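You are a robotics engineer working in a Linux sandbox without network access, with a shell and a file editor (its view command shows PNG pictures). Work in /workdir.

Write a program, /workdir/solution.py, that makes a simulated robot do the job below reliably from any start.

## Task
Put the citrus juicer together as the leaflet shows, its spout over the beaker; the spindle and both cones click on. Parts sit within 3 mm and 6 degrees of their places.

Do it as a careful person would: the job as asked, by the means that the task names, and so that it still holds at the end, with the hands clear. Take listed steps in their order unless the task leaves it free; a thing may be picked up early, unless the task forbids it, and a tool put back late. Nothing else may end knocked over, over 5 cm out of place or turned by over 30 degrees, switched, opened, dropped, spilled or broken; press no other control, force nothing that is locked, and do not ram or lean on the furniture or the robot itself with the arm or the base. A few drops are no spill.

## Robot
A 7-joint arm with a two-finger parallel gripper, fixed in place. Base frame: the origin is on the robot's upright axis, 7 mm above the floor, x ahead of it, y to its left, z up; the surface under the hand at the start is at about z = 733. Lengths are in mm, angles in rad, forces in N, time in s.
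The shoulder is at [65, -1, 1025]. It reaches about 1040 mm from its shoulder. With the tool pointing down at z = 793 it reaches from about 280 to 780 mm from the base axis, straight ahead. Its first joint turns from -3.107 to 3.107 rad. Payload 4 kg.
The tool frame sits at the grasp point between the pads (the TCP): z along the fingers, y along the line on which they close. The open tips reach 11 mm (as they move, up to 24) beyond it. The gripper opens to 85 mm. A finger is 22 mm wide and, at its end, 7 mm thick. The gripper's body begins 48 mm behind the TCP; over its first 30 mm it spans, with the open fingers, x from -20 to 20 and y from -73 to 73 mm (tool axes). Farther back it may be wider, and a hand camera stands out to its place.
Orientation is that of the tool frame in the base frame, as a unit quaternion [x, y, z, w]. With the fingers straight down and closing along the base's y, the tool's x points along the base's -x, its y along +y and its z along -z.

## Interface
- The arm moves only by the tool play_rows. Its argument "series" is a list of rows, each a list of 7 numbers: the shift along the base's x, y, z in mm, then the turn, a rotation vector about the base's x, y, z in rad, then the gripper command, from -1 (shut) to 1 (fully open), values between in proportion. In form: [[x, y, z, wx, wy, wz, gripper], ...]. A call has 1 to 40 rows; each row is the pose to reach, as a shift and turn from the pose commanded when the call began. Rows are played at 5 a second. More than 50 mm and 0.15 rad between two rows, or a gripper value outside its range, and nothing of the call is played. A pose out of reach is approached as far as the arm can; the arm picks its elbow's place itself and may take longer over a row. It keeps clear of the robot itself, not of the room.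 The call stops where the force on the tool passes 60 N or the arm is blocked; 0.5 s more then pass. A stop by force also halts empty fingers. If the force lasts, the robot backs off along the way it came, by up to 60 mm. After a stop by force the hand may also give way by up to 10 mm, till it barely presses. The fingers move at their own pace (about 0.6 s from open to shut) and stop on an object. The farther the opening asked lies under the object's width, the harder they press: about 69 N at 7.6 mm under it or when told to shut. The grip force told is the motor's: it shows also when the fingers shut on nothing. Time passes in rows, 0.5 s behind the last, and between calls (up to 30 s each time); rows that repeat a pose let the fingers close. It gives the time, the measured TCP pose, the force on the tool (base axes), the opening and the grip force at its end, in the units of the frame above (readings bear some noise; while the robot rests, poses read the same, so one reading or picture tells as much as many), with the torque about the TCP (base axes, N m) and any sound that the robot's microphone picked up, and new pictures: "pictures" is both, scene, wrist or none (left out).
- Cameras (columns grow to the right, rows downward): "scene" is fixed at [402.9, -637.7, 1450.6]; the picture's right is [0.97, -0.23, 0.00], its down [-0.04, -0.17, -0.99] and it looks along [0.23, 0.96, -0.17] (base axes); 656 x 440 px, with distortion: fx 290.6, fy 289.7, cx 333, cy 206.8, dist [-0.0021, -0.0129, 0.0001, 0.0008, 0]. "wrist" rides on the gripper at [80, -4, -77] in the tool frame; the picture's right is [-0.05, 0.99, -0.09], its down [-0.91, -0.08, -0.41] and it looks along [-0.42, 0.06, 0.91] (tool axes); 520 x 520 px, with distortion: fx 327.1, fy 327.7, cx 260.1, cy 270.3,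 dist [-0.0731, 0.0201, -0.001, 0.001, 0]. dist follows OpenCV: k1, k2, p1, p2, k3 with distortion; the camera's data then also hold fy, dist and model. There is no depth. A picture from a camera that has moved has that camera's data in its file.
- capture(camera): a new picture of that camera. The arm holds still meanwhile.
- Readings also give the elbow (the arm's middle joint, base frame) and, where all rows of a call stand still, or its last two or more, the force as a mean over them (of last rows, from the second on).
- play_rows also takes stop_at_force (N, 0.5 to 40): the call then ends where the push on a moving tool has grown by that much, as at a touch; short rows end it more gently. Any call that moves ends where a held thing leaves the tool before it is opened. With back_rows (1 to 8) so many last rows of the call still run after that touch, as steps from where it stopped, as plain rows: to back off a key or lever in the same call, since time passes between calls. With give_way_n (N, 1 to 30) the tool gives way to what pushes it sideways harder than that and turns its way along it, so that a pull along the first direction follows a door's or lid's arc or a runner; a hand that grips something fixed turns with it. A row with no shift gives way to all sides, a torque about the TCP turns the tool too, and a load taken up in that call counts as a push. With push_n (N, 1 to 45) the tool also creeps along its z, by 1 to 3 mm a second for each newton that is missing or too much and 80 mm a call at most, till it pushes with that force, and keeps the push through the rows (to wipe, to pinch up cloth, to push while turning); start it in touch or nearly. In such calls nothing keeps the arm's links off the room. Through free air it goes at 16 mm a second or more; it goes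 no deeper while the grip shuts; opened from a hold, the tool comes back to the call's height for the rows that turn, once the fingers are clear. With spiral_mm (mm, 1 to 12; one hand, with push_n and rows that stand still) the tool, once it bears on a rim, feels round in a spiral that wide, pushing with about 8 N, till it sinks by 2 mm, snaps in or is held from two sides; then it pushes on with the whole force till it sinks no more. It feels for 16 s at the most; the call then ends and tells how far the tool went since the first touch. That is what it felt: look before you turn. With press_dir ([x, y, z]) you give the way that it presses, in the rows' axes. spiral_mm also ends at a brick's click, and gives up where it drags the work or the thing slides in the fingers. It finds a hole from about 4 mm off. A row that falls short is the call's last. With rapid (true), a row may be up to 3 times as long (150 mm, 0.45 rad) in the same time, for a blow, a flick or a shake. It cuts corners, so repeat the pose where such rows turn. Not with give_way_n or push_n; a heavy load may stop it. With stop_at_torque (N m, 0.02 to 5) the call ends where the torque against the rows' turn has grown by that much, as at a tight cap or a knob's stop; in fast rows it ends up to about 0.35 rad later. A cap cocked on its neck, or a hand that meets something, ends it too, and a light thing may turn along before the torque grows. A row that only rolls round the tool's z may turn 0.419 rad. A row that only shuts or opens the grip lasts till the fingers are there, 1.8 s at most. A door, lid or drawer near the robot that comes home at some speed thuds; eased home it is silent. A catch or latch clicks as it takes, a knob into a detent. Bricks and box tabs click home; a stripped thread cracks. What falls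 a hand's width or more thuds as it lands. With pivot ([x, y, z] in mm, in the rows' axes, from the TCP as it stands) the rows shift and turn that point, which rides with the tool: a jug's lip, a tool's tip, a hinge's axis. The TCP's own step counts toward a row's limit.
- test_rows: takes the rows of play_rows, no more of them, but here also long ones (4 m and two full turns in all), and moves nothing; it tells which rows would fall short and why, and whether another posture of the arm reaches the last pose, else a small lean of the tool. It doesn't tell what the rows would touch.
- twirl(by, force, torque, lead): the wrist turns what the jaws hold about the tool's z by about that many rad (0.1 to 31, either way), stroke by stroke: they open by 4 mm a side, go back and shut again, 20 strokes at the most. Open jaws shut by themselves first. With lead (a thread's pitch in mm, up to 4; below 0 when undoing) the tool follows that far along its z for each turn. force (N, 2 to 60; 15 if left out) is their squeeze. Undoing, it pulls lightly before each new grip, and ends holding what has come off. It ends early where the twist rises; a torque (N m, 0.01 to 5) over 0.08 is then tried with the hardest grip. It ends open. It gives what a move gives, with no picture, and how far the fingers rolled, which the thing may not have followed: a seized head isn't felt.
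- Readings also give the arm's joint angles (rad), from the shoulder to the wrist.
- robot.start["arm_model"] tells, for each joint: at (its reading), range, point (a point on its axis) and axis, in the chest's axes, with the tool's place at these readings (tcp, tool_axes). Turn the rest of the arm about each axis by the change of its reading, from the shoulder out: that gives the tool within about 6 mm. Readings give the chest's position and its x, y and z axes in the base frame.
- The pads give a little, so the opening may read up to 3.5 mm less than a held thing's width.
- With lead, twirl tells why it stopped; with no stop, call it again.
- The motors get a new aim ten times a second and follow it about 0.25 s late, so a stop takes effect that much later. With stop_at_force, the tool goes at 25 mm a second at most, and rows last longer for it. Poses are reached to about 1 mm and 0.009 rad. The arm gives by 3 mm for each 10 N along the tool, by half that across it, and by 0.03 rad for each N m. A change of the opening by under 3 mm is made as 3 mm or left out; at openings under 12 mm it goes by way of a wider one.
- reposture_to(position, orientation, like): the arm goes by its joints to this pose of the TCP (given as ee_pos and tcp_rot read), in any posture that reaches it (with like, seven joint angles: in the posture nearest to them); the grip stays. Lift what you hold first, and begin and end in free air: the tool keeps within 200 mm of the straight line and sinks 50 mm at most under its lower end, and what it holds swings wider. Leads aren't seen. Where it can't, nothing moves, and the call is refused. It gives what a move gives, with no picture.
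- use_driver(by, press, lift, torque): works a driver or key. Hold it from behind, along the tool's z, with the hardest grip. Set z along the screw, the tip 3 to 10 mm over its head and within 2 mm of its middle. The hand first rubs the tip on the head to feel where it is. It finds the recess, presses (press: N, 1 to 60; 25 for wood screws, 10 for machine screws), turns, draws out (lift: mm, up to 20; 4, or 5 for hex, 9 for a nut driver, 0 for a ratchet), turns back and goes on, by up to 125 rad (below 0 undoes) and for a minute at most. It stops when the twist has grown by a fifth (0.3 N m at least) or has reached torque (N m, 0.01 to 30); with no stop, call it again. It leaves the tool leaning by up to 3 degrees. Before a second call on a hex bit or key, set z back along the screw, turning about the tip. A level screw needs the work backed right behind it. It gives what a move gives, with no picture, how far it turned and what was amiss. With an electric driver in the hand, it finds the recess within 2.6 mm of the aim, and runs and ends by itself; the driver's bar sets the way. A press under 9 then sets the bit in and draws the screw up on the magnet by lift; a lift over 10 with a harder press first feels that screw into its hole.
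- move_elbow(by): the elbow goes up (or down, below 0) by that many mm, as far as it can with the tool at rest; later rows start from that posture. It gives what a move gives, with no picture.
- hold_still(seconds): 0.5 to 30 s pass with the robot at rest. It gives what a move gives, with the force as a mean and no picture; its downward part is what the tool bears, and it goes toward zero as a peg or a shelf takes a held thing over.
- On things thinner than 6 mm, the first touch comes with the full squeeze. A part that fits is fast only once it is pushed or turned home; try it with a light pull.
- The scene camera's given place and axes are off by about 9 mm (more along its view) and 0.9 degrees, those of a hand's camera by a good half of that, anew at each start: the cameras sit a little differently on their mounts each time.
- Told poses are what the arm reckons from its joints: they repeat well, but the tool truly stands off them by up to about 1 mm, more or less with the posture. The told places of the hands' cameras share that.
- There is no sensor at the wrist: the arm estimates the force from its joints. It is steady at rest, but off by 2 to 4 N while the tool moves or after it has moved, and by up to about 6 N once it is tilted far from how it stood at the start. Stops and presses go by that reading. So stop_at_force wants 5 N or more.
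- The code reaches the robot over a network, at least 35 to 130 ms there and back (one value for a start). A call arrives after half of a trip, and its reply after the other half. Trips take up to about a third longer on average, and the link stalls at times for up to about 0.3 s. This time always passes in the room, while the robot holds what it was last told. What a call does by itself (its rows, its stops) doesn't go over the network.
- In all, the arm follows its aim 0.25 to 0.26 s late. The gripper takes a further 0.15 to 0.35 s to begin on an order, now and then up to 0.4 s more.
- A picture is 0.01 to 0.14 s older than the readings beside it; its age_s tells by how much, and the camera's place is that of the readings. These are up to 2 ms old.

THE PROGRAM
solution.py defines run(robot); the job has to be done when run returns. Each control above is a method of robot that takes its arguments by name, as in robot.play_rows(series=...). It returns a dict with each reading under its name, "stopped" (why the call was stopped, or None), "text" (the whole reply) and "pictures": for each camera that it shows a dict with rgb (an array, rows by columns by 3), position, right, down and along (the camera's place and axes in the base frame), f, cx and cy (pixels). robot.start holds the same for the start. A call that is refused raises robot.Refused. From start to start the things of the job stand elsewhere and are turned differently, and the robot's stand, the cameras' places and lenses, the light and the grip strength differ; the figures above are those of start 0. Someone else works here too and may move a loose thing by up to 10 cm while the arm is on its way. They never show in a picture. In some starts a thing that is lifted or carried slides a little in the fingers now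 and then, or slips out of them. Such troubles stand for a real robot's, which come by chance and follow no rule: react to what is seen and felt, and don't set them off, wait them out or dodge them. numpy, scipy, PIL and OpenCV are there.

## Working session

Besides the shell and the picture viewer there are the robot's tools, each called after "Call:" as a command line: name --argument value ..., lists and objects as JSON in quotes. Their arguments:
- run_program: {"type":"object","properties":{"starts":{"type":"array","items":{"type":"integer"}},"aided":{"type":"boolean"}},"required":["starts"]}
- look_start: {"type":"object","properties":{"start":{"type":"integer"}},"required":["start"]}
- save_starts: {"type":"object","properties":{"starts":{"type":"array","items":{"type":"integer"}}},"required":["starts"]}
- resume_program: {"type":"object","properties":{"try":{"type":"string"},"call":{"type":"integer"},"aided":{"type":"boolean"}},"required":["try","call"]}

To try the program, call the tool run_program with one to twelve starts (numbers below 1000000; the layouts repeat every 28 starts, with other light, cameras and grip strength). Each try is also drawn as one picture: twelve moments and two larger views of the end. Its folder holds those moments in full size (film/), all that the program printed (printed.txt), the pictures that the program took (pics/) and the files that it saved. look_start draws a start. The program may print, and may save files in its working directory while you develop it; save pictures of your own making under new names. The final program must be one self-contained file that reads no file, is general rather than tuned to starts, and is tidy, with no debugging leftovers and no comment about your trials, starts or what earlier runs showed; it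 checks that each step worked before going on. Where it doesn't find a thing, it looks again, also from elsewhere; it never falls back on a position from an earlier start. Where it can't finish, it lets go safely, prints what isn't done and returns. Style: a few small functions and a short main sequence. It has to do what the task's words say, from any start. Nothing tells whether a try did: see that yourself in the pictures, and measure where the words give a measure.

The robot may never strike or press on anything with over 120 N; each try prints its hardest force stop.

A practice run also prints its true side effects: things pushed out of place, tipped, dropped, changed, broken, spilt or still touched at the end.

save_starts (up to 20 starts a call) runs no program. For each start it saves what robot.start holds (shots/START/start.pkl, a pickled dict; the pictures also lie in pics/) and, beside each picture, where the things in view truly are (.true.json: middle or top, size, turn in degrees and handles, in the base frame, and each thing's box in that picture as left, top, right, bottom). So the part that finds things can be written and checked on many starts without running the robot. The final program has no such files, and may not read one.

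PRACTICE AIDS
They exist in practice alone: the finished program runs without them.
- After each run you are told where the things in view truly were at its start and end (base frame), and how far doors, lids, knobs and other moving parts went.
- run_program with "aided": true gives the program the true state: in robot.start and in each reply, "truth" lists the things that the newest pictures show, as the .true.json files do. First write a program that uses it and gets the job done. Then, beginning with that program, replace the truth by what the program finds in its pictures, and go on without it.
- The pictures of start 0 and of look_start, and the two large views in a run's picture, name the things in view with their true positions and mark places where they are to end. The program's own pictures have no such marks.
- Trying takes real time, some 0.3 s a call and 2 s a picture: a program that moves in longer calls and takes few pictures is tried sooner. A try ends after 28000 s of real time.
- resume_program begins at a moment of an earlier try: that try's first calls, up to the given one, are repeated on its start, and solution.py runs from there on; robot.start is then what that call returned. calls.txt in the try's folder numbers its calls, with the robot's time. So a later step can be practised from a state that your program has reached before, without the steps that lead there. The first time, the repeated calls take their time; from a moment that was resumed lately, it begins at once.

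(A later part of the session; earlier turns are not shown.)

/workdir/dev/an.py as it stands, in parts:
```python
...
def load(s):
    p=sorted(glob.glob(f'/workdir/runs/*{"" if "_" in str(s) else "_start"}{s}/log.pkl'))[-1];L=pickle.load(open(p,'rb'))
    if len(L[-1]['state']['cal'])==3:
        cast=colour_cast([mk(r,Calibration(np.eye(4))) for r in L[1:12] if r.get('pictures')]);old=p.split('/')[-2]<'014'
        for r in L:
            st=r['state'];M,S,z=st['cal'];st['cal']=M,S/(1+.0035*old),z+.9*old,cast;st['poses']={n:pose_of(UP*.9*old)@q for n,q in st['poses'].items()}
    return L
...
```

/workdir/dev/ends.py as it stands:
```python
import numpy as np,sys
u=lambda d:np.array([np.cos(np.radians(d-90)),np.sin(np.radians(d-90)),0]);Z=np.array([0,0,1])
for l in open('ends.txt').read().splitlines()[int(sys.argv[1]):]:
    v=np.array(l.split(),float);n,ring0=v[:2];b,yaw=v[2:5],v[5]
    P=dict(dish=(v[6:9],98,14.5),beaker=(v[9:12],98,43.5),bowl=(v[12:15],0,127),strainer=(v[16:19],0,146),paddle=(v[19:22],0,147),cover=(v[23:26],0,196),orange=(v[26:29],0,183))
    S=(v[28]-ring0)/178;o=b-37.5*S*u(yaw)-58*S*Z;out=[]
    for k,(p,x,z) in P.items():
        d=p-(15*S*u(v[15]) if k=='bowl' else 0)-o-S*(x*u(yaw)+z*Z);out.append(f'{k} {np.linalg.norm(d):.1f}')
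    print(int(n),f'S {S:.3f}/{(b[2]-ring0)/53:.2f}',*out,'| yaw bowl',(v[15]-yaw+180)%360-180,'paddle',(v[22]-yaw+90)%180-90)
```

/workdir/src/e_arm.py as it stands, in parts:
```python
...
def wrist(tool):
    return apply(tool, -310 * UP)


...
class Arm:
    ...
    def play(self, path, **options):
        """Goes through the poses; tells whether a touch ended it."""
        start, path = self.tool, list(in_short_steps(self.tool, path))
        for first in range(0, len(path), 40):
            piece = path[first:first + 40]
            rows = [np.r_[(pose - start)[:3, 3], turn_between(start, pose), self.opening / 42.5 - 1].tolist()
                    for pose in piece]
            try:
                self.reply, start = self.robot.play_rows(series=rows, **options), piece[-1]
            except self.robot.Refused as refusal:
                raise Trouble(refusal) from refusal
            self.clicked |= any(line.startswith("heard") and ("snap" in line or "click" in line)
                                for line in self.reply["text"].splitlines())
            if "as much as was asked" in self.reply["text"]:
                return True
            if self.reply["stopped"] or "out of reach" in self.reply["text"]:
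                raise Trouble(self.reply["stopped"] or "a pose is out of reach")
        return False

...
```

View /workdir/runs/041_start224/film.png

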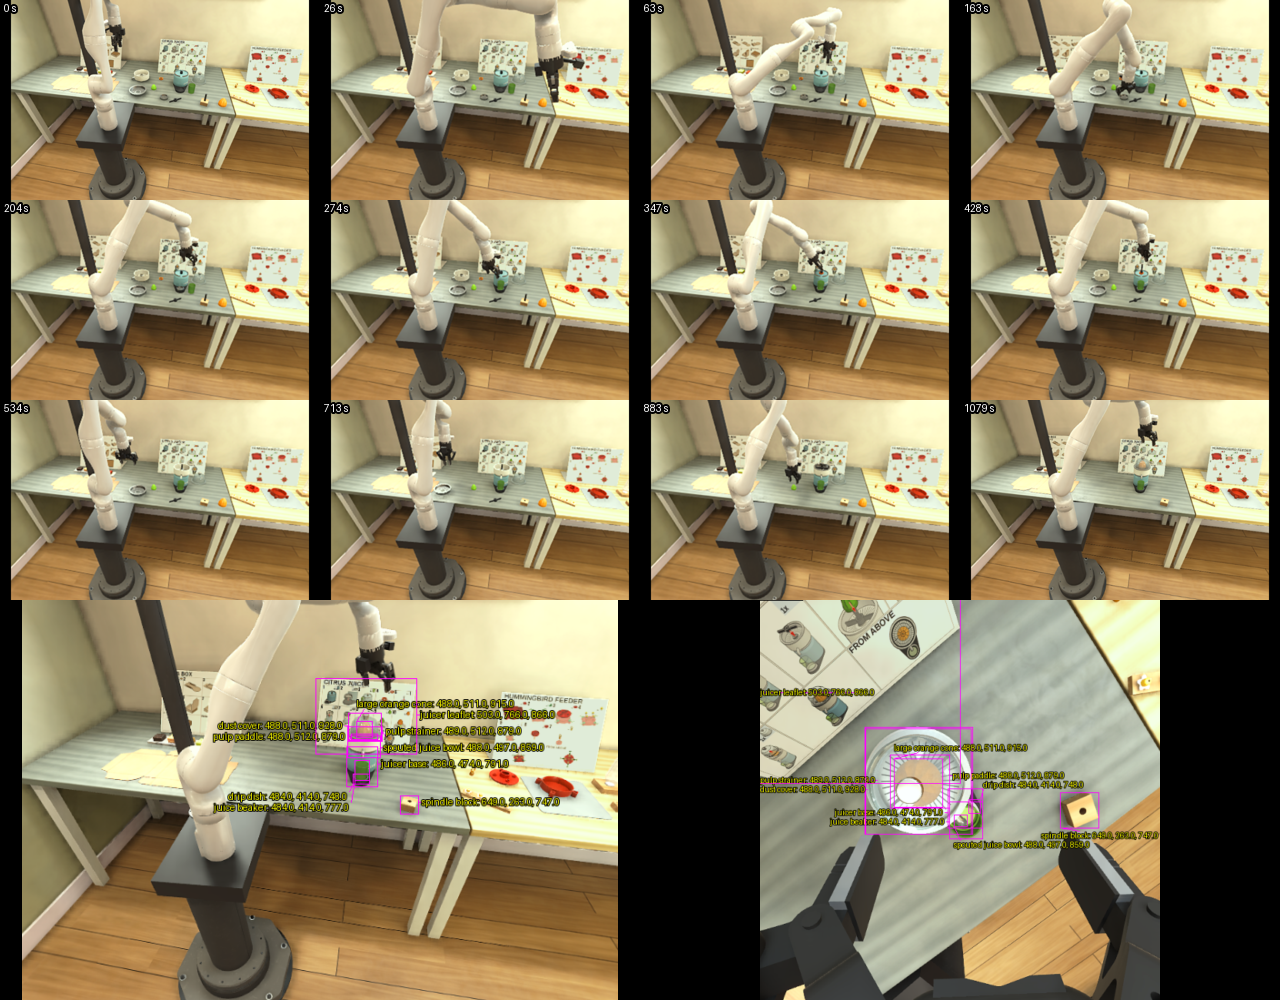

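Call:
run_program --starts '[226,227,228,229,230,231,232,233]'

```text
start 226: the program ran to its end; ended at 989 s after 269 calls; force stops 0; side effects: none; picture: runs/042_start226/film.png
truly, at the start (base frame, mm): juicer base middle [399.0, 398.0, 796.0], turned -24.0 degrees; drip dish middle [487.0, 100.0, 749.0], turned 100.0 degrees; juice beaker middle [613.0, 118.0, 772.0], turned 33.0 degrees; seal ring middle [544.0, 439.0, 746.0], turned -98.0 degrees; spouted juice bowl middle [715.0, 231.0, 769.0], turned 59.0 degrees; pulp strainer middle [163.0, 394.0, 754.0], turned 59.0 degrees; pulp paddle middle [537.0, 55.0, 748.0], turned 28.0 degrees; dust cover middle [264.0, 553.0, 782.0], turned 142.0 degrees; drive spindle middle [565.0, 293.0, 784.0], turned 92.0 degrees; small lime cone middle [304.0, 222.0, 761.0], turned -71.0 degrees; large orange cone middle [443.0, 240.0, 768.0], turned -102.0 degrees; pizza box inner wall middle [-18.0, 617.0, 743.0], turned to 0.0 degrees (shut 90.0, open 0.0); pizza box wall top middle [-39.0, 634.0, 743.0], turned to -0.0 degrees (shut 90.0, open 0.0)
truly, at the end (base frame, mm): juicer base middle [399.0, 399.0, 796.0], turned -24.0 degrees; drip dish middle [377.0, 346.0, 756.0], turned -134.0 degrees; juice beaker middle [377.0, 348.0, 783.0], turned 99.0 degrees; spouted juice bowl middle [408.0, 418.0, 861.0], turned -24.0 degrees; pulp strainer middle [414.0, 432.0, 879.0], turned 35.0 degrees; pulp paddle middle [413.0, 431.0, 879.0], turned 156.0 degrees; dust cover middle [413.0, 432.0, 925.0], turned 118.0 degrees; large orange cone middle [413.0, 431.0, 913.0], turned -86.0 degrees; spindle block middle [565.0, 293.0, 755.0], turned -28.0 degrees; juicer leaflet middle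 [648.0, 589.0, 874.0], turned -39.0 degrees
truly, parts that move: pizza box inner wall turns from 90 (shut) to 0 (open) degrees: 0 at the start, 0 to 0 on the way, 0 at the end; pizza box wall top turns from 90 (shut) to 0 (open) degrees: -0 at the start, -0 to -0 on the way, -0 at the end; pizza box front wall turns from 90 (shut) to 0 (open) degrees: -0 at the start, -0 to -0 on the way, -0 at the end; pizza box right front ear turns from 90 (shut) to 0 (open) degrees: -0 at the start, -0 to -0 on the way, -0 at the end; pizza box left front ear turns from 90 (shut) to 0 (open) degrees: -0 at the start, -0 to -0 on the way, -0 at the end
The juicer is put together.

start 227: the program ran to its end; ended at 1137 s after 290 calls; force stops 0; side effects: none; picture: runs/042_start227/film.png
truly, at the start (base frame, mm): juicer base middle [491.0, 324.0, 804.0], turned -38.0 degrees; drip dish middle [555.0, 495.0, 750.0], turned 138.0 degrees; juice beaker middle [497.0, 68.0, 777.0], turned -109.0 degrees; seal ring middle [230.0, 342.0, 747.0], turned 135.0 degrees; spouted juice bowl middle [750.0, 251.0, 773.0], turned -72.0 degrees; pulp strainer middle [176.0, 483.0, 756.0], turned -105.0 degrees; pulp paddle middle [609.0, 23.0, 749.0], turned 54.0 degrees; dust cover middle [411.0, 532.0, 788.0], turned -49.0 degrees; drive spindle middle [634.0, 315.0, 790.0], turned 12.0 degrees; small lime cone middle [638.0, 137.0, 764.0], turned -38.0 degrees; large orange cone middle [698.0, 101.0, 772.0], turned 97.0 degrees; pizza box inner wall middle [58.0, 643.0, 743.0], turned to 0.0 degrees (shut 90.0, open 0.0); pizza box wall top middle [38.0, 662.0, 743.0], turned to -0.0 degrees (shut 90.0, open 0.0)
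truly, at the end (base frame, mm): juicer base middle [491.0, 324.0, 804.0], turned -38.0 degrees; drip dish middle [451.0, 272.0, 758.0], turned 99.0 degrees; juice beaker middle [452.0, 273.0, 789.0], turned -77.0 degrees; spouted juice bowl middle [506.0, 343.0, 879.0], turned -40.0 degrees; pulp strainer middle [517.0, 356.0, 900.0], turned -144.0 degrees; pulp paddle middle [516.0, 357.0, 900.0], turned 143.0 degrees; dust cover middle [517.0, 356.0, 953.0], turned -58.0 degrees; large orange cone middle [516.0, 356.0, 939.0], turned 129.0 degrees; spindle block middle [634.0, 315.0, 757.0], turned -50.0 degrees; juicer leaflet middle [732.0, 547.0, 874.0], turned -43.0 degrees
truly, parts that move: pizza box inner wall turns from 90 (shut) to 0 (open) degrees: 0 at the start, 0 to 0 on the way, 0 at the end; pizza box wall top turns from 90 (shut) to 0 (open) degrees: -0 at the start, -0 to -0 on the way, -0 at the end; pizza box front wall turns from 90 (shut) to 0 (open) degrees: -0 at the start, -0 to -0 on the way, -0 at the end; pizza box left front ear turns from 90 (shut) to 0 (open) degrees: -0 at the start, -0 to -0 on the way, -0 at the end; pizza box right front ear turns from 90 (shut) to 0 (open) degrees: -0 at the start, -0 to -0 on the way, -0 at the end
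Fitting the drip dish: the drip dish is not where it was
Fitting the dust cover: stopped in row 13: the held thing left the tool; the commanded pose is now the measured one
Fitting the dust cover: stopped in row 6: the held thing left the tool; the commanded pose is now the measured one
The juicer is put together.

start 228: the program ran to its end; ended at 1095 s after 295 calls; force stops 0; side effects: none; picture: runs/042_start228/film.png
truly, at the start (base frame, mm): juicer base middle [468.0, -236.0, 804.0], turned 44.0 degrees; drip dish middle [293.0, -226.0, 753.0], turned 18.0 degrees; juice beaker middle [444.0, -633.0, 778.0], turned 24.0 degrees; seal ring middle [641.0, -426.0, 750.0], turned 127.0 degrees; spouted juice bowl middle [631.0, -25.0, 774.0], turned 67.0 degrees; pulp strainer middle [369.0, 24.0, 758.0], turned -134.0 degrees; pulp paddle middle [454.0, -501.0, 752.0], turned 9.0 degrees; dust cover middle [591.0, -614.0, 788.0], turned -18.0 degrees; drive spindle middle [404.0, -430.0, 790.0], turned 9.0 degrees; small lime cone middle [662.0, -237.0, 766.0], turned -19.0 degrees; large orange cone middle [548.0, -470.0, 773.0], turned 36.0 degrees; spindle block middle [404.0, -430.0, 759.0], turned -118.0 degrees
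truly, at the end (base frame, mm): juicer base middle [468.0, -236.0, 804.0], turned 44.0 degrees; drip dish middle [510.0, -280.0, 760.0], turned 22.0 degrees; juice beaker middle [512.0, -279.0, 789.0], turned -162.0 degrees; spouted juice bowl middle [452.0, -220.0, 873.0], turned 41.0 degrees; pulp strainer middle [442.0, -209.0, 893.0], turned 141.0 degrees; pulp paddle middle [443.0, -209.0, 893.0], turned 44.0 degrees; dust cover middle [443.0, -208.0, 942.0], turned 18.0 degrees; large orange cone middle [442.0, -209.0, 929.0], turned 50.0 degrees; spindle block middle [404.0, -430.0, 759.0], turned -118.0 degrees
truly, parts that move: pizza box right front ear turns from 90 (shut) to 0 (open) degrees: -0 at the start, -0 to -0 on the way, -0 at the end; pizza box inner wall turns from 90 (shut) to 0 (open) degrees: 0 at the start, 0 to 0 on the way, 0 at the end; pizza box right side turns from 90 (shut) to 0 (open) degrees: 0 at the start, 0 to 0 on the way, 0 at the end; pizza box left lid wing turns from 90 (shut) to 0 (open) degrees: 0 at the start, 0 to 0 on the way, 0 at the end; pizza box left back ear turns from 90 (shut) to 0 (open) degrees: 0 at the start, 0 to 0 on the way, 0 at the end; pizza box lid turns from 90 (shut) to 0 (open) degrees: 0 at the start, 0 to 0 on the way, 0 at the end; pizza box back wall turns from 90 (shut) to 0 (open) degrees: -0 at the start, -0 to -0 on the way, -0 at the end; pizza box lid flap turns from 90 (shut) to 0 (open) degrees: 0 at the start, 0 to 0 on the way, 0 at the end
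Fitting the juice bowl: stopped in row 6: the held thing left the tool; the commanded pose is now the measured one
Fitting the dust cover: the dust cover is not where it was
The juicer is put together.

start 229: the program ran to its end; ended at 959 s after 247 calls; force stops 0; side effects: none; picture: runs/042_start229/film.png
truly, at the start (base frame, mm): juicer base middle [515.0, 370.0, 792.0], turned 158.0 degrees; drip dish middle [417.0, 246.0, 739.0], turned -41.0 degrees; juice beaker middle [692.0, 383.0, 766.0], turned -62.0 degrees; seal ring middle [320.0, 288.0, 736.0], turned -101.0 degrees; spouted juice bowl middle [310.0, 530.0, 762.0], turned -72.0 degrees; pulp strainer middle [192.0, 390.0, 744.0], turned -131.0 degrees; pulp paddle middle [691.0, 109.0, 738.0], turned 91.0 degrees; dust cover middle [889.0, 288.0, 776.0], turned -43.0 degrees; drive spindle middle [643.0, 282.0, 779.0], turned -80.0 degrees; small lime cone middle [569.0, 114.0, 753.0], turned -12.0 degrees; large orange cone middle [543.0, 191.0, 760.0], turned -110.0 degrees; feeding flower middle [848.0, -31.0, 747.0], turned -175.0 degrees
truly, at the end (base frame, mm): juicer base middle [515.0, 370.0, 792.0], turned 158.0 degrees; drip dish middle [539.0, 430.0, 747.0], turned 147.0 degrees; juice beaker middle [540.0, 430.0, 778.0], turned -24.0 degrees; spouted juice bowl middle [505.0, 348.0, 866.0], turned 159.0 degrees; pulp strainer middle [500.0, 334.0, 887.0], turned -164.0 degrees; pulp paddle middle [500.0, 333.0, 887.0], turned 158.0 degrees; dust cover middle [500.0, 334.0, 940.0], turned -25.0 degrees; large orange cone middle [500.0, 333.0, 926.0], turned -41.0 degrees; spindle block middle [643.0, 282.0, 746.0], turned 8.0 degrees
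truly, parts that move: pizza box front wall turns from 90 (shut) to 0 (open) degrees: -0 at the start, -0 to -0 on the way, -0 at the end; pizza box wall top turns from 90 (shut) to 0 (open) degrees: -0 at the start, -0 to -0 on the way, -0 at the end; pizza box inner wall turns from 90 (shut) to 0 (open) degrees: 0 at the start, 0 to 0 on the way, 0 at the end; pizza box right front ear turns from 90 (shut) to 0 (open) degrees: -0 at the start, -0 to -0 on the way, -0 at the end; pizza box left front ear turns from 90 (shut) to 0 (open) degrees: -0 at the start, -0 to -0 on the way, -0 at the end
Fitting the pulp paddle: the pulp paddle is not where it was
The juicer is put together.

start 230: the program ran to its end; ended at 909 s after 223 calls; force stops 0; side effects: none; picture: runs/042_start230/film.png
truly, at the start (base frame, mm): juicer base middle [133.0, 539.0, 805.0], turned 147.0 degrees; drip dish middle [274.0, 666.0, 753.0], turned -116.0 degrees; juice beaker middle [313.0, 420.0, 779.0], turned 75.0 degrees; seal ring middle [186.0, 299.0, 749.0], turned 6.0 degrees; spouted juice bowl middle [520.0, 518.0, 775.0], turned 73.0 degrees; pulp strainer middle [-101.0, 580.0, 758.0], turned 121.0 degrees; pulp paddle middle [544.0, 363.0, 752.0], turned 153.0 degrees; dust cover middle [31.0, 716.0, 789.0], turned 53.0 degrees; drive spindle middle [307.0, 499.0, 792.0], turned 11.0 degrees; small lime cone middle [46.0, 381.0, 766.0], turned -36.0 degrees; large orange cone middle [390.0, 315.0, 774.0], turned 131.0 degrees; feeding flower middle [586.0, 160.0, 761.0], turned 165.0 degrees; feeding flower middle [635.0, 146.0, 761.0], turned 165.0 degrees; flower block middle [660.0, 139.0, 751.0], turned -15.0 degrees; feeding flower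 middle [684.0, 133.0, 761.0], turned 165.0 degrees; hanging eye nut middle [649.0, 345.0, 765.0], turned 109.0 degrees
truly, at the end (base frame, mm): juicer base middle [133.0, 539.0, 805.0], turned 147.0 degrees; drip dish middle [168.0, 592.0, 760.0], turned -59.0 degrees; juice beaker middle [169.0, 592.0, 790.0], turned 82.0 degrees; spouted juice bowl middle [120.0, 519.0, 878.0], turned 147.0 degrees; pulp strainer middle [111.0, 506.0, 899.0], turned 97.0 degrees; pulp paddle middle [111.0, 506.0, 899.0], turned 147.0 degrees; dust cover middle [111.0, 507.0, 950.0], turned 50.0 degrees; large orange cone middle [112.0, 506.0, 937.0], turned 178.0 degrees; spindle block middle [307.0, 498.0, 759.0], turned 0.0 degrees
truly, parts that move: pizza box inner wall turns from 90 (shut) to 0 (open) degrees: 0 at the start, 0 to 0 on the way, 0 at the end; pizza box left front ear turns from 90 (shut) to 0 (open) degrees: -0 at the start, -0 to -0 on the way, -0 at the end; pizza box wall top turns from 90 (shut) to 0 (open) degrees: -0 at the start, -0 to -0 on the way, -0 at the end; pizza box front wall turns from 90 (shut) to 0 (open) degrees: -0 at the start, -0 to -0 on the way, -0 at the end; pizza box right front ear turns from 90 (shut) to 0 (open) degrees: -0 at the start, -0 to -0 on the way, -0 at the end
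The juicer is put together.

start 231: the program ran to its end; ended at 941 s after 262 calls; force stops 0; side effects: none; picture: runs/042_start231/film.png
truly, at the start (base frame, mm): juicer base middle [485.0, 475.0, 792.0], turned -64.0 degrees; drip dish middle [229.0, 473.0, 744.0], turned -69.0 degrees; juice beaker middle [415.0, 165.0, 768.0], turned -84.0 degrees; seal ring middle [285.0, 447.0, 741.0], turned -46.0 degrees; spouted juice bowl middle [732.0, 318.0, 764.0], turned 160.0 degrees; pulp strainer middle [120.0, 589.0, 748.0], turned 3.0 degrees; pulp paddle middle [465.0, 207.0, 743.0], turned -85.0 degrees; dust cover middle [326.0, 689.0, 778.0], turned 26.0 degrees; drive spindle middle [545.0, 375.0, 780.0], turned -163.0 degrees; small lime cone middle [495.0, 106.0, 756.0], turned 82.0 degrees; large orange cone middle [358.0, 339.0, 763.0], turned 1.0 degrees; feeding flower middle [686.0, -7.0, 753.0], turned 84.0 degrees; feeding flower middle [681.0, -57.0, 753.0], turned 84.0 degrees; feeding flower middle [692.0, 44.0, 753.0], turned 84.0 degrees; feeding flower middle [675.0, -108.0, 753.0], turned 84.0 degrees; flower block middle [683.0, -32.0, 742.0], turned -96.0 degrees
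truly, at the end (base frame, mm): juicer base middle [485.0, 475.0, 792.0], turned -64.0 degrees; drip dish middle [432.0, 449.0, 750.0], turned -153.0 degrees; juice beaker middle [433.0, 450.0, 779.0], turned -79.0 degrees; spouted juice bowl middle [504.0, 485.0, 860.0], turned -65.0 degrees; pulp strainer middle [517.0, 491.0, 879.0], turned -51.0 degrees; pulp paddle middle [518.0, 492.0, 879.0], turned -64.0 degrees; dust cover middle [517.0, 492.0, 927.0], turned 3.0 degrees; large orange cone middle [518.0, 491.0, 914.0], turned 27.0 degrees; juicer leaflet middle [659.0, 608.0, 868.0], turned -53.0 degrees; spindle block middle [545.0, 375.0, 749.0], turned -66.0 degrees
truly, parts that move: pizza box left front ear turns from 90 (shut) to 0 (open) degrees: -0 at the start, -0 to -0 on the way, -0 at the end; pizza box inner wall turns from 90 (shut) to 0 (open) degrees: 0 at the start, 0 to 0 on the way, 0 at the end; pizza box wall top turns from 90 (shut) to 0 (open) degrees: -0 at the start, -0 to -0 on the way, -0 at the end; pizza box front wall turns from 90 (shut) to 0 (open) degrees: -0 at the start, -0 to -0 on the way, -0 at the end; pizza box right front ear turns from 90 (shut) to 0 (open) degrees: -0 at the start, -0 to -0 on the way, -0 at the end
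The juicer is put together.

start 232: the program ran to its end; ended at 1202 s after 301 calls; force stops 1, the hardest at 60 N; side effects: none; picture: runs/042_start232/film.png
truly, at the start (base frame, mm): juicer base middle [421.0, -252.0, 794.0], turned -86.0 degrees; drip dish middle [362.0, -159.0, 741.0], turned 162.0 degrees; juice beaker middle [614.0, -258.0, 767.0], turned -146.0 degrees; seal ring middle [286.0, -254.0, 738.0], turned 146.0 degrees; spouted juice bowl middle [480.0, -91.0, 763.0], turned -9.0 degrees; pulp strainer middle [324.0, 56.0, 747.0], turned 36.0 degrees; pulp paddle middle [527.0, -370.0, 740.0], turned -33.0 degrees; dust cover middle [575.0, -530.0, 778.0], turned 56.0 degrees; drive spindle middle [388.0, -392.0, 780.0], turned -71.0 degrees; small lime cone middle [297.0, -510.0, 755.0], turned 139.0 degrees; large orange cone middle [441.0, -589.0, 762.0], turned 110.0 degrees; spindle block middle [388.0, -392.0, 748.0], turned -123.0 degrees
truly, at the end (base frame, mm): juicer base middle [421.0, -252.0, 794.0], turned -86.0 degrees; drip dish middle [359.0, -257.0, 749.0], turned -64.0 degrees; juice beaker middle [360.0, -256.0, 779.0], turned -122.0 degrees; spouted juice bowl middle [446.0, -251.0, 866.0], turned -86.0 degrees; pulp strainer middle [461.0, -250.0, 887.0], turned 82.0 degrees; pulp paddle middle [461.0, -250.0, 887.0], turned -86.0 degrees; dust cover middle [461.0, -251.0, 938.0], turned 71.0 degrees; large orange cone middle [460.0, -250.0, 924.0], turned 104.0 degrees; spindle block middle [388.0, -392.0, 748.0], turned -123.0 degrees
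truly, parts that move: pizza box right front ear turns from 90 (shut) to 0 (open) degrees: -0 at the start, -0 to -0 on the way, -0 at the end; pizza box right side turns from 90 (shut) to 0 (open) degrees: 0 at the start, 0 to 0 on the way, 0 at the end; pizza box left back ear turns from 90 (shut) to 0 (open) degrees: 0 at the start, 0 to 0 on the way, 0 at the end; pizza box back wall turns from 90 (shut) to 0 (open) degrees: -0 at the start, -0 to -0 on the way, -0 at the end; pizza box left lid wing turns from 90 (shut) to 0 (open) degrees: 0 at the start, 0 to 0 on the way, 0 at the end; pizza box left side turns from 90 (shut) to 0 (open) degrees: 0 at the start, 0 to 0 on the way, 0 at the end; pizza box lid turns from 90 (shut) to 0 (open) degrees: 0 at the start, 0 to 0 on the way, 0 at the end; pizza box inner wall turns from 90 (shut) to 0 (open) degrees: 0 at the start, 0 to 0 on the way, 0 at the end
Fitting the lime cone: the lime cone is not where it was
Fitting the dust cover: stopped in row 1: the force on the tool passed its limit at 60 N (the readings are from after the stop); the commanded pose is now the measured one
The juicer is put together.

start 233: the program ran to its end; ended at 988 s after 260 calls; force stops 0; side effects: none; picture: runs/042_start233/film.png
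truly, at the start (base frame, mm): juicer base middle [375.0, 563.0, 806.0], turned -52.0 degrees; drip dish middle [168.0, 404.0, 757.0], turned 139.0 degrees; juice beaker middle [259.0, 439.0, 782.0], turned -139.0 degrees; seal ring middle [252.0, 337.0, 754.0], turned -71.0 degrees; spouted juice bowl middle [246.0, 695.0, 778.0], turned 66.0 degrees; pulp strainer middle [52.0, 609.0, 762.0], turned -173.0 degrees; pulp paddle middle [322.0, 301.0, 756.0], turned 173.0 degrees; dust cover middle [487.0, 165.0, 792.0], turned -123.0 degrees; drive spindle middle [584.0, 242.0, 794.0], turned 76.0 degrees; small lime cone middle [531.0, 482.0, 770.0], turned -100.0 degrees; large orange cone middle [687.0, 361.0, 777.0], turned -58.0 degrees
truly, at the end (base frame, mm): juicer base middle [375.0, 563.0, 806.0], turned -52.0 degrees; drip dish middle [328.0, 527.0, 764.0], turned -163.0 degrees; juice beaker middle [328.0, 527.0, 793.0], turned -161.0 degrees; spouted juice bowl middle [393.0, 577.0, 875.0], turned -51.0 degrees; pulp strainer middle [404.0, 585.0, 894.0], turned 118.0 degrees; pulp paddle middle [404.0, 586.0, 894.0], turned -53.0 degrees; dust cover middle [404.0, 585.0, 943.0], turned -85.0 degrees; large orange cone middle [404.0, 585.0, 930.0], turned -30.0 degrees; juicer leaflet middle [593.0, 667.0, 882.0], turned -55.0 degrees
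truly, parts that move: pizza box inner wall turns from 90 (shut) to 0 (open) degrees: 0 at the start, 0 to 0 on the way, 0 at the end; pizza box wall top turns from 90 (shut) to 0 (open) degrees: -0 at the start, -0 to -0 on the way, -0 at the end; pizza box right front ear turns from 90 (shut) to 0 (open) degrees: -0 at the start, -0 to -0 on the way, -0 at the end; pizza box front wall turns from 90 (shut) to 0 (open) degrees: -0 at the start, -0 to -0 on the way, -0 at the end; pizza box left front ear turns from 90 (shut) to 0 (open) degrees: -0 at the start, -0 to -0 on the way, -0 at the end
The juicer is put together.
```

```bash
cd /workdir/dev; cp ../solution.py final_041.py; cp -r ../src src_041; cat >> ends.txt <<'EOF'
226 746 399 399 796 -24 377 346 756 377 348 783 408 418 861 -24 414 432 879 413 431 879 156 413 432 925 413 431 913
227 747 491 324 804 -38 451 272 758 452 273 789 506 343 879 -40 517 356 900 516 357 900 143 517 356 953 516 356 939
228 750 468 -236 804 44 510 -280 760 512 -279 789 452 -220 873 41 442 -209 893 443 -209 893 44 443 -208 942 442 -209 929
229 736 515 370 792 158 539 430 747 540 430 778 505 348 866 159 500 334 887 500 333 887 158 500 334 940 500 333 926
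230 749 133 539 805 147 168 592 760 169 592 790 120 519 878 147 111 506 899 111 506 899 147 111 507 950 112 506 937
231 741 485 475 792 -64 432 449 750 433 450 779 504 485 860 -65 517 491 879 518 492 879 -64 517 492 927 518 491 914
232 738 421 -252 794 -86 359 -257 749 360 -256 779 446 -251 866 -86 461 -250 887 461 -250 887 -86 461 -251 938 460 -250 924
233 754 375 563 806 -52 328 527 764 328 527 793 393 577 875 -51 404 585 894 404 586 894 -53 404 585 943 404 585 930
EOF
python ends.py 8; cd ../runs/042_start232; tail -42 calls.txt | cut -c1-110 | paste - - | column -t -s$'\t'; ls pics | tail -24 | tr '\n' ' '; cat pics/$(ls pics | grep json | tail -1) | tr -d ' \n' | cut -c1-500
```

```text
226 S 0.938/0.94 dish 1.8 beaker 1.5 bowl 0.6 strainer 1.2 paddle 0.6 cover 1.0 orange 0.4 | yaw bowl 0.0 paddle 0.0
227 S 1.079/1.08 dish 1.1 beaker 1.4 bowl 0.9 strainer 1.5 paddle 1.1 cover 1.1 orange 0.2 | yaw bowl -2.0 paddle 1.0
228 S 1.006/1.02 dish 0.4 beaker 1.9 bowl 0.6 strainer 0.6 paddle 1.3 cover 1.7 orange 0.7 | yaw bowl -3.0 paddle 0.0
229 S 1.067/1.06 dish 1.5 beaker 1.7 bowl 0.8 strainer 1.5 paddle 0.1 cover 1.3 orange 0.6 | yaw bowl 1.0 paddle 0.0
230 S 1.056/1.06 dish 1.1 beaker 1.4 bowl 0.2 strainer 1.2 paddle 0.5 cover 1.5 orange 0.6 | yaw bowl 0.0 paddle 0.0
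231 S 0.972/0.96 dish 0.4 beaker 1.6 bowl 1.1 strainer 1.7 paddle 1.2 cover 1.5 orange 0.6 | yaw bowl -1.0 paddle 0.0
232 S 1.045/1.06 dish 1.3 beaker 2.1 bowl 1.7 strainer 1.6 paddle 1.2 cover 2.0 orange 1.0 | yaw bowl 0.0 paddle 0.0
233 S 0.989/0.98 dish 1.3 beaker 1.6 bowl 1.0 strainer 1.3 paddle 0.3 cover 1.0 orange 0.9 | yaw bowl 1.0 paddle -1.0
316_wrist.json 316_wrist.png 319_wrist.json 319_wrist.png 325_wrist.json 325_wrist.png 326_wrist.json 326_wrist.png 327_wrist.json 327_wrist.png 328_wrist.json 328_wrist.png 329_wrist.json 329_wrist.png 330_wrist.json 330_wrist.png 333_wrist.json 333_wrist.png 341_wrist.json 341_wrist.png 342_wrist.json 342_wrist.png 343_wrist.json 343_wrist.png {"position":[460.4,-300.2,1147.1],"right":[-0.6753,-0.7373,0.0162],"down":[-0.7363,0.6753,0.0436],"along":[-0.043,0.0176,-0.999],"f":322.3,"cx":256.6,"cy":263.4,"fy":322.8,"dist":[-0.0829,0.0119,0.0014,-0.0004,0],"model":"radial","age_s":0.046}bash: column: command not found
```

```bash
cd /workdir/runs/042_start232; tail -40 calls.txt | cut -c1-110 | sed 's/play_rows//' | tr '\n' ';'; echo; python - <<'EOF'
import json,glob,cv2,numpy as np
F=sorted(glob.glob('pics/*wrist.json'))[-18:];ims=[]
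for f in F:
    print(f[5:8],json.load(open(f))['position'],end='; ');ims.append(cv2.putText(cv2.resize(cv2.imread(f[:-4]+'png'),(250,250),interpolation=cv2.INTER_AREA),f[5:8],(3,14),0,.5,(0,255,255),1))
cv2.imwrite('/workdir/dev/m.png',np.vstack([np.hstack(ims[i:i+6]) for i in (0,6,12)]))
EOF
```

```text
262 1091.2 s ;263 1093.4 s ;264 1095.2 s ;265 1102.1 s ;266 1106.2 s ;267 1109.8 s ;268 1110.9 s ;269 1114.7 s ;270 1116.5 s ;271 1118.5 s ;272 1121.0 s ;273 1123.2 s ;274 1125.4 s ;275 1135.6 s ;276 1137.7 s ;277 1138.8 s ;278 1142.2 s ;279 1144.3 s ;280 1145.4 s ;281 1147.2 s ;282 1149.2 s ;283 1151.7 s ;284 1154.1 s ;285 1156.5 s ;286 1160.8 s ;287 1163.0 s ;288 1165.2 s ;289 1174.9 s ;290 1176.9 s ;291 1178.1 s ;292 1181.4 s ;293 1183.5 s ;294 1185.3 s ;295 1186.4 s ;296 1188.2 s ;297 1190.2 s ;298 1192.9 s ;299 1195.1 s ;300 1197.3 s ;301 1201.7 s ;
298 [524.5, -477.4, 1119.1]; 299 [556.0, -600.8, 1118.1]; 302 [613.1, -574.5, 955.5]; 306 [418.9, -217.4, 1173.1]; 313 [506.1, -222.5, 1148.8]; 315 [419.5, -221.6, 1146.5]; 316 [460.2, -297.3, 1147.2]; 319 [527.1, -294.2, 1101.1]; 325 [514.2, -219.3, 1168.3]; 326 [411.1, -216.3, 1167.3]; 327 [459.3, -307.0, 1167.4]; 328 [506.9, -225.5, 1148.3]; 329 [419.3, -221.9, 1147.7]; 330 [459.4, -300.2, 1148.1]; 333 [535.0, -283.8, 1100.8]; 341 [506.0, -226.3, 1150.3]; 342 [419.5, -223.1, 1148.0]; 343 [460.4, -300.2, 1147.1]; 
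```

View /workdir/dev/m.png

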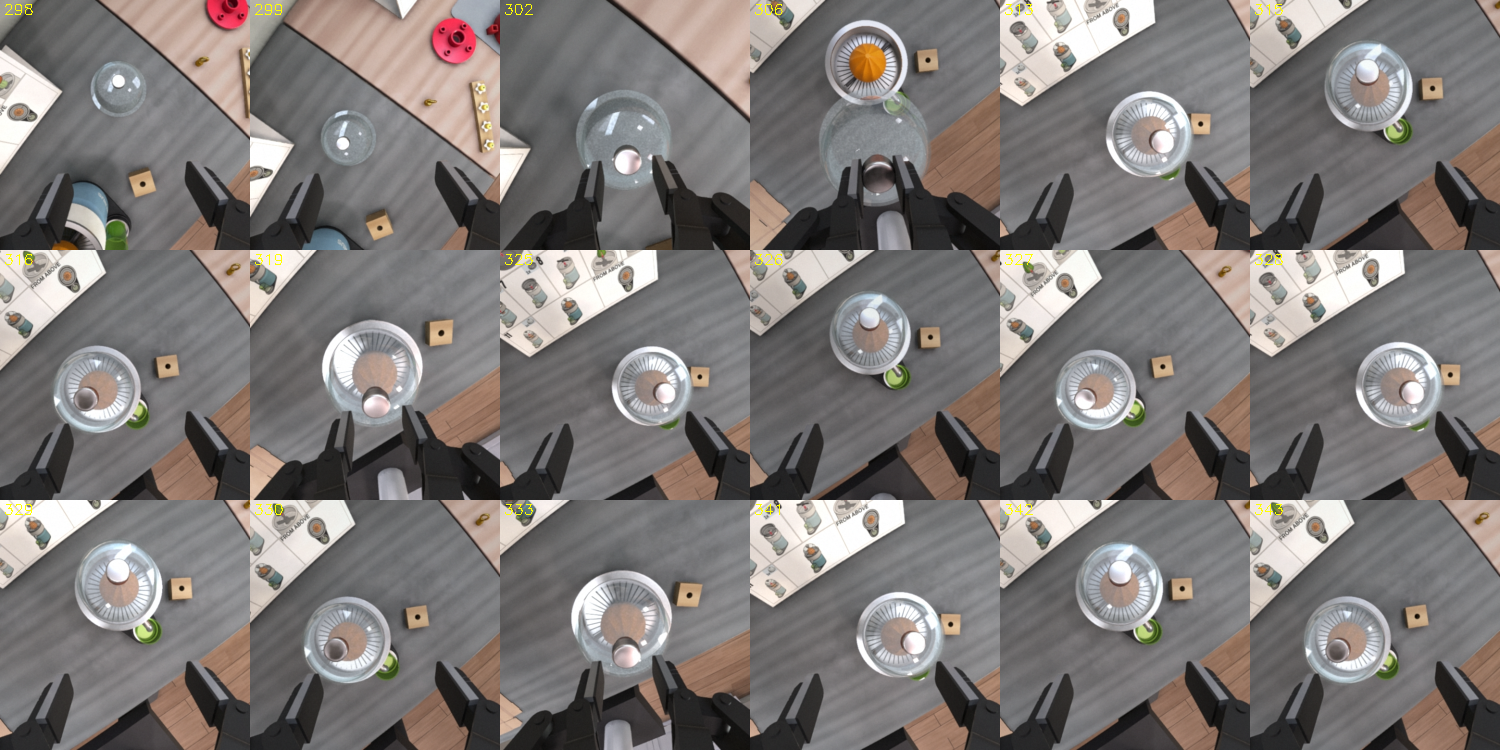

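Call:
run_program --starts '[234,235,236,237,238,239]'

```text
start 234: the program ran to its end; ended at 941 s after 243 calls; force stops 0; side effects: none; picture: runs/043_start234/film.png
truly, at the start (base frame, mm): juicer base middle [499.0, -258.0, 788.0], turned -80.0 degrees; drip dish middle [527.0, -129.0, 738.0], turned 143.0 degrees; juice beaker middle [535.0, -396.0, 763.0], turned -18.0 degrees; seal ring middle [318.0, -188.0, 735.0], turned -123.0 degrees; spouted juice bowl middle [730.0, -550.0, 759.0], turned 62.0 degrees; pulp strainer middle [313.0, -5.0, 743.0], turned -69.0 degrees; pulp paddle middle [493.0, -539.0, 737.0], turned -149.0 degrees; dust cover middle [491.0, -11.0, 773.0], turned 59.0 degrees; drive spindle middle [431.0, -421.0, 775.0], turned 27.0 degrees; small lime cone middle [293.0, -585.0, 751.0], turned -74.0 degrees; large orange cone middle [327.0, -450.0, 758.0], turned -87.0 degrees; juicer leaflet middle [745.0, -163.0, 863.0], turned -90.0 degrees
truly, at the end (base frame, mm): juicer base middle [499.0, -258.0, 788.0], turned -80.0 degrees; drip dish middle [438.0, -269.0, 745.0], turned -106.0 degrees; juice beaker middle [438.0, -270.0, 774.0], turned 23.0 degrees; spouted juice bowl middle [521.0, -253.0, 858.0], turned -79.0 degrees; pulp strainer middle [536.0, -250.0, 878.0], turned 134.0 degrees; pulp paddle middle [535.0, -251.0, 878.0], turned -80.0 degrees; dust cover middle [537.0, -250.0, 927.0], turned 30.0 degrees; large orange cone middle [536.0, -251.0, 914.0], turned -55.0 degrees; spindle block middle [431.0, -421.0, 744.0], turned -92.0 degrees; juicer leaflet middle [745.0, -163.0, 863.0], turned -90.0 degrees
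truly, parts that move: pizza box right front ear turns from 90 (shut) to 0 (open) degrees: -0 at the start, -0 to -0 on the way, -0 at the end; pizza box right side turns from 90 (shut) to 0 (open) degrees: 0 at the start, 0 to 0 on the way, 0 at the end; pizza box back wall turns from 90 (shut) to 0 (open) degrees: -0 at the start, -0 to -0 on the way, -0 at the end; pizza box left back ear turns from 90 (shut) to 0 (open) degrees: 0 at the start, 0 to 0 on the way, 0 at the end; pizza box lid turns from 90 (shut) to 0 (open) degrees: 0 at the start, 0 to 0 on the way, 0 at the end; pizza box left lid wing turns from 90 (shut) to 0 (open) degrees: 0 at the start, 0 to 0 on the way, 0 at the end; pizza box inner wall turns from 90 (shut) to 0 (open) degrees: 0 at the start, 0 to 0 on the way, 0 at the end; pizza box wall top turns from 90 (shut) to 0 (open) degrees: -0 at the start, -0 to -0 on the way, -0 at the end
Fitting the seal ring: stopped in row 5: the held thing left the tool; the commanded pose is now the measured one
The juicer is put together.

start 235: the program ran to its end; ended at 1026 s after 276 calls; force stops 0; side effects: none; picture: runs/043_start235/film.png
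truly, at the start (base frame, mm): juicer base middle [623.0, 348.0, 794.0], turned -3.0 degrees; drip dish middle [373.0, 426.0, 744.0], turned -113.0 degrees; juice beaker middle [460.0, 124.0, 769.0], turned -149.0 degrees; seal ring middle [453.0, 336.0, 741.0], turned -16.0 degrees; spouted juice bowl middle [767.0, 20.0, 765.0], turned 169.0 degrees; pulp strainer middle [416.0, 627.0, 749.0], turned -132.0 degrees; pulp paddle middle [315.0, 168.0, 743.0], turned 12.0 degrees; dust cover middle [586.0, 671.0, 779.0], turned -13.0 degrees; drive spindle middle [336.0, 309.0, 781.0], turned -131.0 degrees; small lime cone middle [607.0, 174.0, 757.0], turned 162.0 degrees; large orange cone middle [465.0, 223.0, 764.0], turned 168.0 degrees; hanging eye nut middle [589.0, -97.0, 756.0], turned 99.0 degrees; feeding flower middle [350.0, -127.0, 754.0], turned 118.0 degrees; feeding flower middle [375.0, -175.0, 754.0], turned 118.0 degrees; feeding flower middle [325.0, -80.0, 754.0], turned 118.0 degrees; flower block middle [362.0, -151.0, 743.0], turned -62.0 degrees
truly, at the end (base frame, mm): juicer base middle [623.0, 348.0, 794.0], turned -3.0 degrees; drip dish middle [621.0, 288.0, 751.0], turned -156.0 degrees; juice beaker middle [621.0, 288.0, 780.0], turned -82.0 degrees; spouted juice bowl middle [625.0, 371.0, 863.0], turned -4.0 degrees; pulp strainer middle [625.0, 386.0, 883.0], turned -162.0 degrees; pulp paddle middle [626.0, 386.0, 883.0], turned 175.0 degrees; dust cover middle [624.0, 386.0, 932.0], turned -24.0 degrees; large orange cone middle [625.0, 385.0, 919.0], turned 174.0 degrees; juicer leaflet middle [861.0, 326.0, 869.0], turned -99.0 degrees
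truly, parts that move: pizza box inner wall turns from 90 (shut) to 0 (open) degrees: 0 at the start, 0 to 0 on the way, 0 at the end; pizza box left front ear turns from 90 (shut) to 0 (open) degrees: -0 at the start, -0 to -0 on the way, -0 at the end; pizza box wall top turns from 90 (shut) to 0 (open) degrees: -0 at the start, -0 to -0 on the way, -0 at the end; pizza box front wall turns from 90 (shut) to 0 (open) degrees: -0 at the start, -0 to -0 on the way, -0 at the end; pizza box right front ear turns from 90 (shut) to 0 (open) degrees: -0 at the start, -0 to -0 on the way, -0 at the end
Fitting the seal ring: the seal ring is not where it was
The juicer is put together.

start 236: the program ran to its end; ended at 921 s after 260 calls; force stops 0; side effects: none; picture: runs/043_start236/film.png
truly, at the start (base frame, mm): juicer base middle [425.0, 454.0, 806.0], turned -11.0 degrees; drip dish middle [426.0, 603.0, 755.0], turned 154.0 degrees; juice beaker middle [259.0, 282.0, 781.0], turned -98.0 degrees; seal ring middle [571.0, 234.0, 752.0], turned -32.0 degrees; spouted juice bowl middle [750.0, 483.0, 776.0], turned 54.0 degrees; pulp strainer middle [107.0, 373.0, 760.0], turned 54.0 degrees; pulp paddle middle [357.0, 270.0, 754.0], turned -86.0 degrees; dust cover middle [208.0, 550.0, 791.0], turned 39.0 degrees; drive spindle middle [574.0, 352.0, 793.0], turned 112.0 degrees; small lime cone middle [532.0, 573.0, 768.0], turned 106.0 degrees; large orange cone middle [692.0, 224.0, 775.0], turned 148.0 degrees; spindle block middle [574.0, 352.0, 761.0], turned -46.0 degrees
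truly, at the end (base frame, mm): juicer base middle [425.0, 454.0, 806.0], turned -11.0 degrees; drip dish middle [413.0, 393.0, 762.0], turned -77.0 degrees; juice beaker middle [412.0, 393.0, 792.0], turned -79.0 degrees; spouted juice bowl middle [429.0, 476.0, 876.0], turned -12.0 degrees; pulp strainer middle [431.0, 491.0, 896.0], turned 24.0 degrees; pulp paddle middle [432.0, 492.0, 896.0], turned -12.0 degrees; dust cover middle [431.0, 491.0, 946.0], turned 7.0 degrees; large orange cone middle [432.0, 491.0, 933.0], turned 177.0 degrees; spindle block middle [574.0, 352.0, 761.0], turned -46.0 degrees; juicer leaflet middle [492.0, 754.0, 880.0], turned -9.0 degrees
truly, parts that move: pizza box right front ear turns from 90 (shut) to 0 (open) degrees: -0 at the start, -0 to -0 on the way, -0 at the end; pizza box inner wall turns from 90 (shut) to 0 (open) degrees: 0 at the start, 0 to 0 on the way, 0 at the end; pizza box wall top turns from 90 (shut) to 0 (open) degrees: -0 at the start, -0 to -0 on the way, -0 at the end; pizza box front wall turns from 90 (shut) to 0 (open) degrees: -0 at the start, -0 to -0 on the way, -0 at the end; pizza box left front ear turns from 90 (shut) to 0 (open) degrees: -0 at the start, -0 to -0 on the way, -0 at the end; pizza box left side turns from 90 (shut) to 0 (open) degrees: 0 at the start, 0 to 0 on the way, 0 at the end
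The juicer is put together.

start 237: the program ran to its end; ended at 885 s after 226 calls; force stops 0; side effects: none; picture: runs/043_start237/film.png
truly, at the start (base frame, mm): juicer base middle [604.0, 296.0, 796.0], turned -154.0 degrees; drip dish middle [291.0, 321.0, 747.0], turned -57.0 degrees; juice beaker middle [525.0, 7.0, 771.0], turned 128.0 degrees; seal ring middle [392.0, 314.0, 744.0], turned 137.0 degrees; spouted juice bowl middle [733.0, 119.0, 767.0], turned -163.0 degrees; pulp strainer middle [208.0, 463.0, 752.0], turned 103.0 degrees; pulp paddle middle [521.0, 135.0, 746.0], turned 122.0 degrees; dust cover middle [406.0, 562.0, 781.0], turned -60.0 degrees; drive spindle middle [401.0, 183.0, 783.0], turned 133.0 degrees; small lime cone middle [436.0, 432.0, 760.0], turned -153.0 degrees; large orange cone middle [525.0, 484.0, 766.0], turned -119.0 degrees; spindle block middle [401.0, 183.0, 753.0], turned -64.0 degrees
truly, at the end (base frame, mm): juicer base middle [604.0, 296.0, 796.0], turned -154.0 degrees; drip dish middle [579.0, 349.0, 754.0], turned -72.0 degrees; juice beaker middle [579.0, 349.0, 782.0], turned 74.0 degrees; spouted juice bowl middle [613.0, 277.0, 863.0], turned -154.0 degrees; pulp strainer middle [619.0, 264.0, 882.0], turned 49.0 degrees; pulp paddle middle [620.0, 263.0, 882.0], turned -154.0 degrees; dust cover middle [619.0, 265.0, 930.0], turned -95.0 degrees; large orange cone middle [620.0, 263.0, 917.0], turned -113.0 degrees; juicer leaflet middle [738.0, 474.0, 872.0], turned -59.0 degrees; spindle block middle [401.0, 183.0, 753.0], turned -64.0 degrees; hanging eye nut middle [780.0, -24.0, 759.0], turned 103.0 degrees
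truly, parts that move: pizza box left front ear turns from 90 (shut) to 0 (open) degrees: -0 at the start, -0 to -0 on the way, -0 at the end; pizza box inner wall turns from 90 (shut) to 0 (open) degrees: 0 at the start, 0 to 0 on the way, 0 at the end; pizza box wall top turns from 90 (shut) to 0 (open) degrees: -0 at the start, -0 to -0 on the way, -0 at the end; pizza box front wall turns from 90 (shut) to 0 (open) degrees: -0 at the start, -0 to -0 on the way, -0 at the end; pizza box left side turns from 90 (shut) to 0 (open) degrees: 0 at the start, 0 to 0 on the way, 0 at the end; pizza box right front ear turns from 90 (shut) to 0 (open) degrees: -0 at the start, -0 to -0 on the way, -0 at the end
The juicer is put together.

start 238: the program ran to its end; ended at 914 s after 256 calls; force stops 0; side effects: none; picture: runs/043_start238/film.png
truly, at the start (base frame, mm): juicer base middle [629.0, 182.0, 804.0], turned -52.0 degrees; drip dish middle [406.0, 123.0, 750.0], turned 106.0 degrees; juice beaker middle [539.0, -91.0, 777.0], turned 122.0 degrees; seal ring middle [807.0, 201.0, 747.0], turned -4.0 degrees; spouted juice bowl middle [600.0, 403.0, 773.0], turned 168.0 degrees; pulp strainer middle [394.0, 271.0, 755.0], turned -153.0 degrees; pulp paddle middle [710.0, 73.0, 749.0], turned 117.0 degrees; dust cover middle [814.0, -131.0, 787.0], turned -53.0 degrees; drive spindle middle [606.0, -184.0, 790.0], turned 42.0 degrees; small lime cone middle [757.0, 137.0, 764.0], turned 56.0 degrees; large orange cone middle [662.0, 37.0, 771.0], turned 163.0 degrees; spindle block middle [606.0, -184.0, 756.0], turned -74.0 degrees
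truly, at the end (base frame, mm): juicer base middle [629.0, 182.0, 804.0], turned -52.0 degrees; drip dish middle [579.0, 143.0, 758.0], turned 64.0 degrees; juice beaker middle [580.0, 143.0, 789.0], turned 160.0 degrees; spouted juice bowl middle [649.0, 196.0, 877.0], turned -49.0 degrees; pulp strainer middle [661.0, 207.0, 899.0], turned -180.0 degrees; pulp paddle middle [661.0, 207.0, 899.0], turned -53.0 degrees; dust cover middle [661.0, 207.0, 951.0], turned -25.0 degrees; large orange cone middle [661.0, 206.0, 937.0], turned -176.0 degrees; juicer leaflet middle [917.0, 295.0, 874.0], turned -59.0 degrees
truly, parts that move: pizza box inner wall turns from 90 (shut) to 0 (open) degrees: 0 at the start, 0 to 0 on the way, 0 at the end; pizza box wall top turns from 90 (shut) to 0 (open) degrees: -0 at the start, -0 to -0 on the way, -0 at the end; pizza box front wall turns from 90 (shut) to 0 (open) degrees: -0 at the start, -0 to -0 on the way, -0 at the end; pizza box right front ear turns from 90 (shut) to 0 (open) degrees: -0 at the start, -0 to -0 on the way, -0 at the end; pizza box left front ear turns from 90 (shut) to 0 (open) degrees: -0 at the start, -0 to -0 on the way, -0 at the end; pizza box left side turns from 90 (shut) to 0 (open) degrees: 0 at the start, 0 to 0 on the way, 0 at the end; pizza box left back ear turns from 90 (shut) to 0 (open) degrees: 0 at the start, 0 to 0 on the way, 0 at the end; pizza box back wall turns from 90 (shut) to 0 (open) degrees: -0 at the start, -0 to -0 on the way, -0 at the end
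The juicer is put together.

start 239: the program ran to its end; ended at 1166 s after 377 calls; force stops 0; side effects: none; picture: runs/043_start239/film.png
truly, at the start (base frame, mm): juicer base middle [242.0, 541.0, 804.0], turned 23.0 degrees; drip dish middle [319.0, 395.0, 750.0], turned 119.0 degrees; juice beaker middle [198.0, 367.0, 777.0], turned 81.0 degrees; seal ring middle [66.0, 287.0, 747.0], turned -118.0 degrees; spouted juice bowl middle [438.0, 649.0, 772.0], turned -98.0 degrees; pulp strainer middle [-18.0, 386.0, 755.0], turned 167.0 degrees; pulp paddle middle [491.0, 407.0, 749.0], turned -157.0 degrees; dust cover middle [14.0, 569.0, 788.0], turned 15.0 degrees; drive spindle middle [460.0, 483.0, 790.0], turned 126.0 degrees; small lime cone middle [570.0, 495.0, 764.0], turned -9.0 degrees; large orange cone middle [367.0, 499.0, 771.0], turned 19.0 degrees
truly, at the end (base frame, mm): juicer base middle [243.0, 541.0, 804.0], turned 23.0 degrees; drip dish middle [269.0, 481.0, 757.0], turned 142.0 degrees; juice beaker middle [269.0, 482.0, 789.0], turned 114.0 degrees; spouted juice bowl middle [233.0, 564.0, 878.0], turned 24.0 degrees; pulp strainer middle [228.0, 578.0, 900.0], turned 141.0 degrees; pulp paddle middle [227.0, 579.0, 900.0], turned -158.0 degrees; dust cover middle [227.0, 578.0, 953.0], turned -2.0 degrees; large orange cone middle [227.0, 578.0, 938.0], turned 63.0 degrees; spindle block middle [460.0, 483.0, 756.0], turned 45.0 degrees; juicer leaflet middle [166.0, 849.0, 874.0], turned 8.0 degrees
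truly, parts that move: pizza box inner wall turns from 90 (shut) to 0 (open) degrees: 0 at the start, 0 to 0 on the way, 0 at the end; pizza box left front ear turns from 90 (shut) to 0 (open) degrees: -0 at the start, -0 to -0 on the way, -0 at the end; pizza box wall top turns from 90 (shut) to 0 (open) degrees: -0 at the start, -0 to -0 on the way, -0 at the end; pizza box front wall turns from 90 (shut) to 0 (open) degrees: -0 at the start, -0 to -0 on the way, -0 at the end; pizza box right front ear turns from 90 (shut) to 0 (open) degrees: -0 at the start, -0 to -0 on the way, -0 at the end
Fitting the juice bowl: the juice bowl is not in its seat
The juicer is put together.
```

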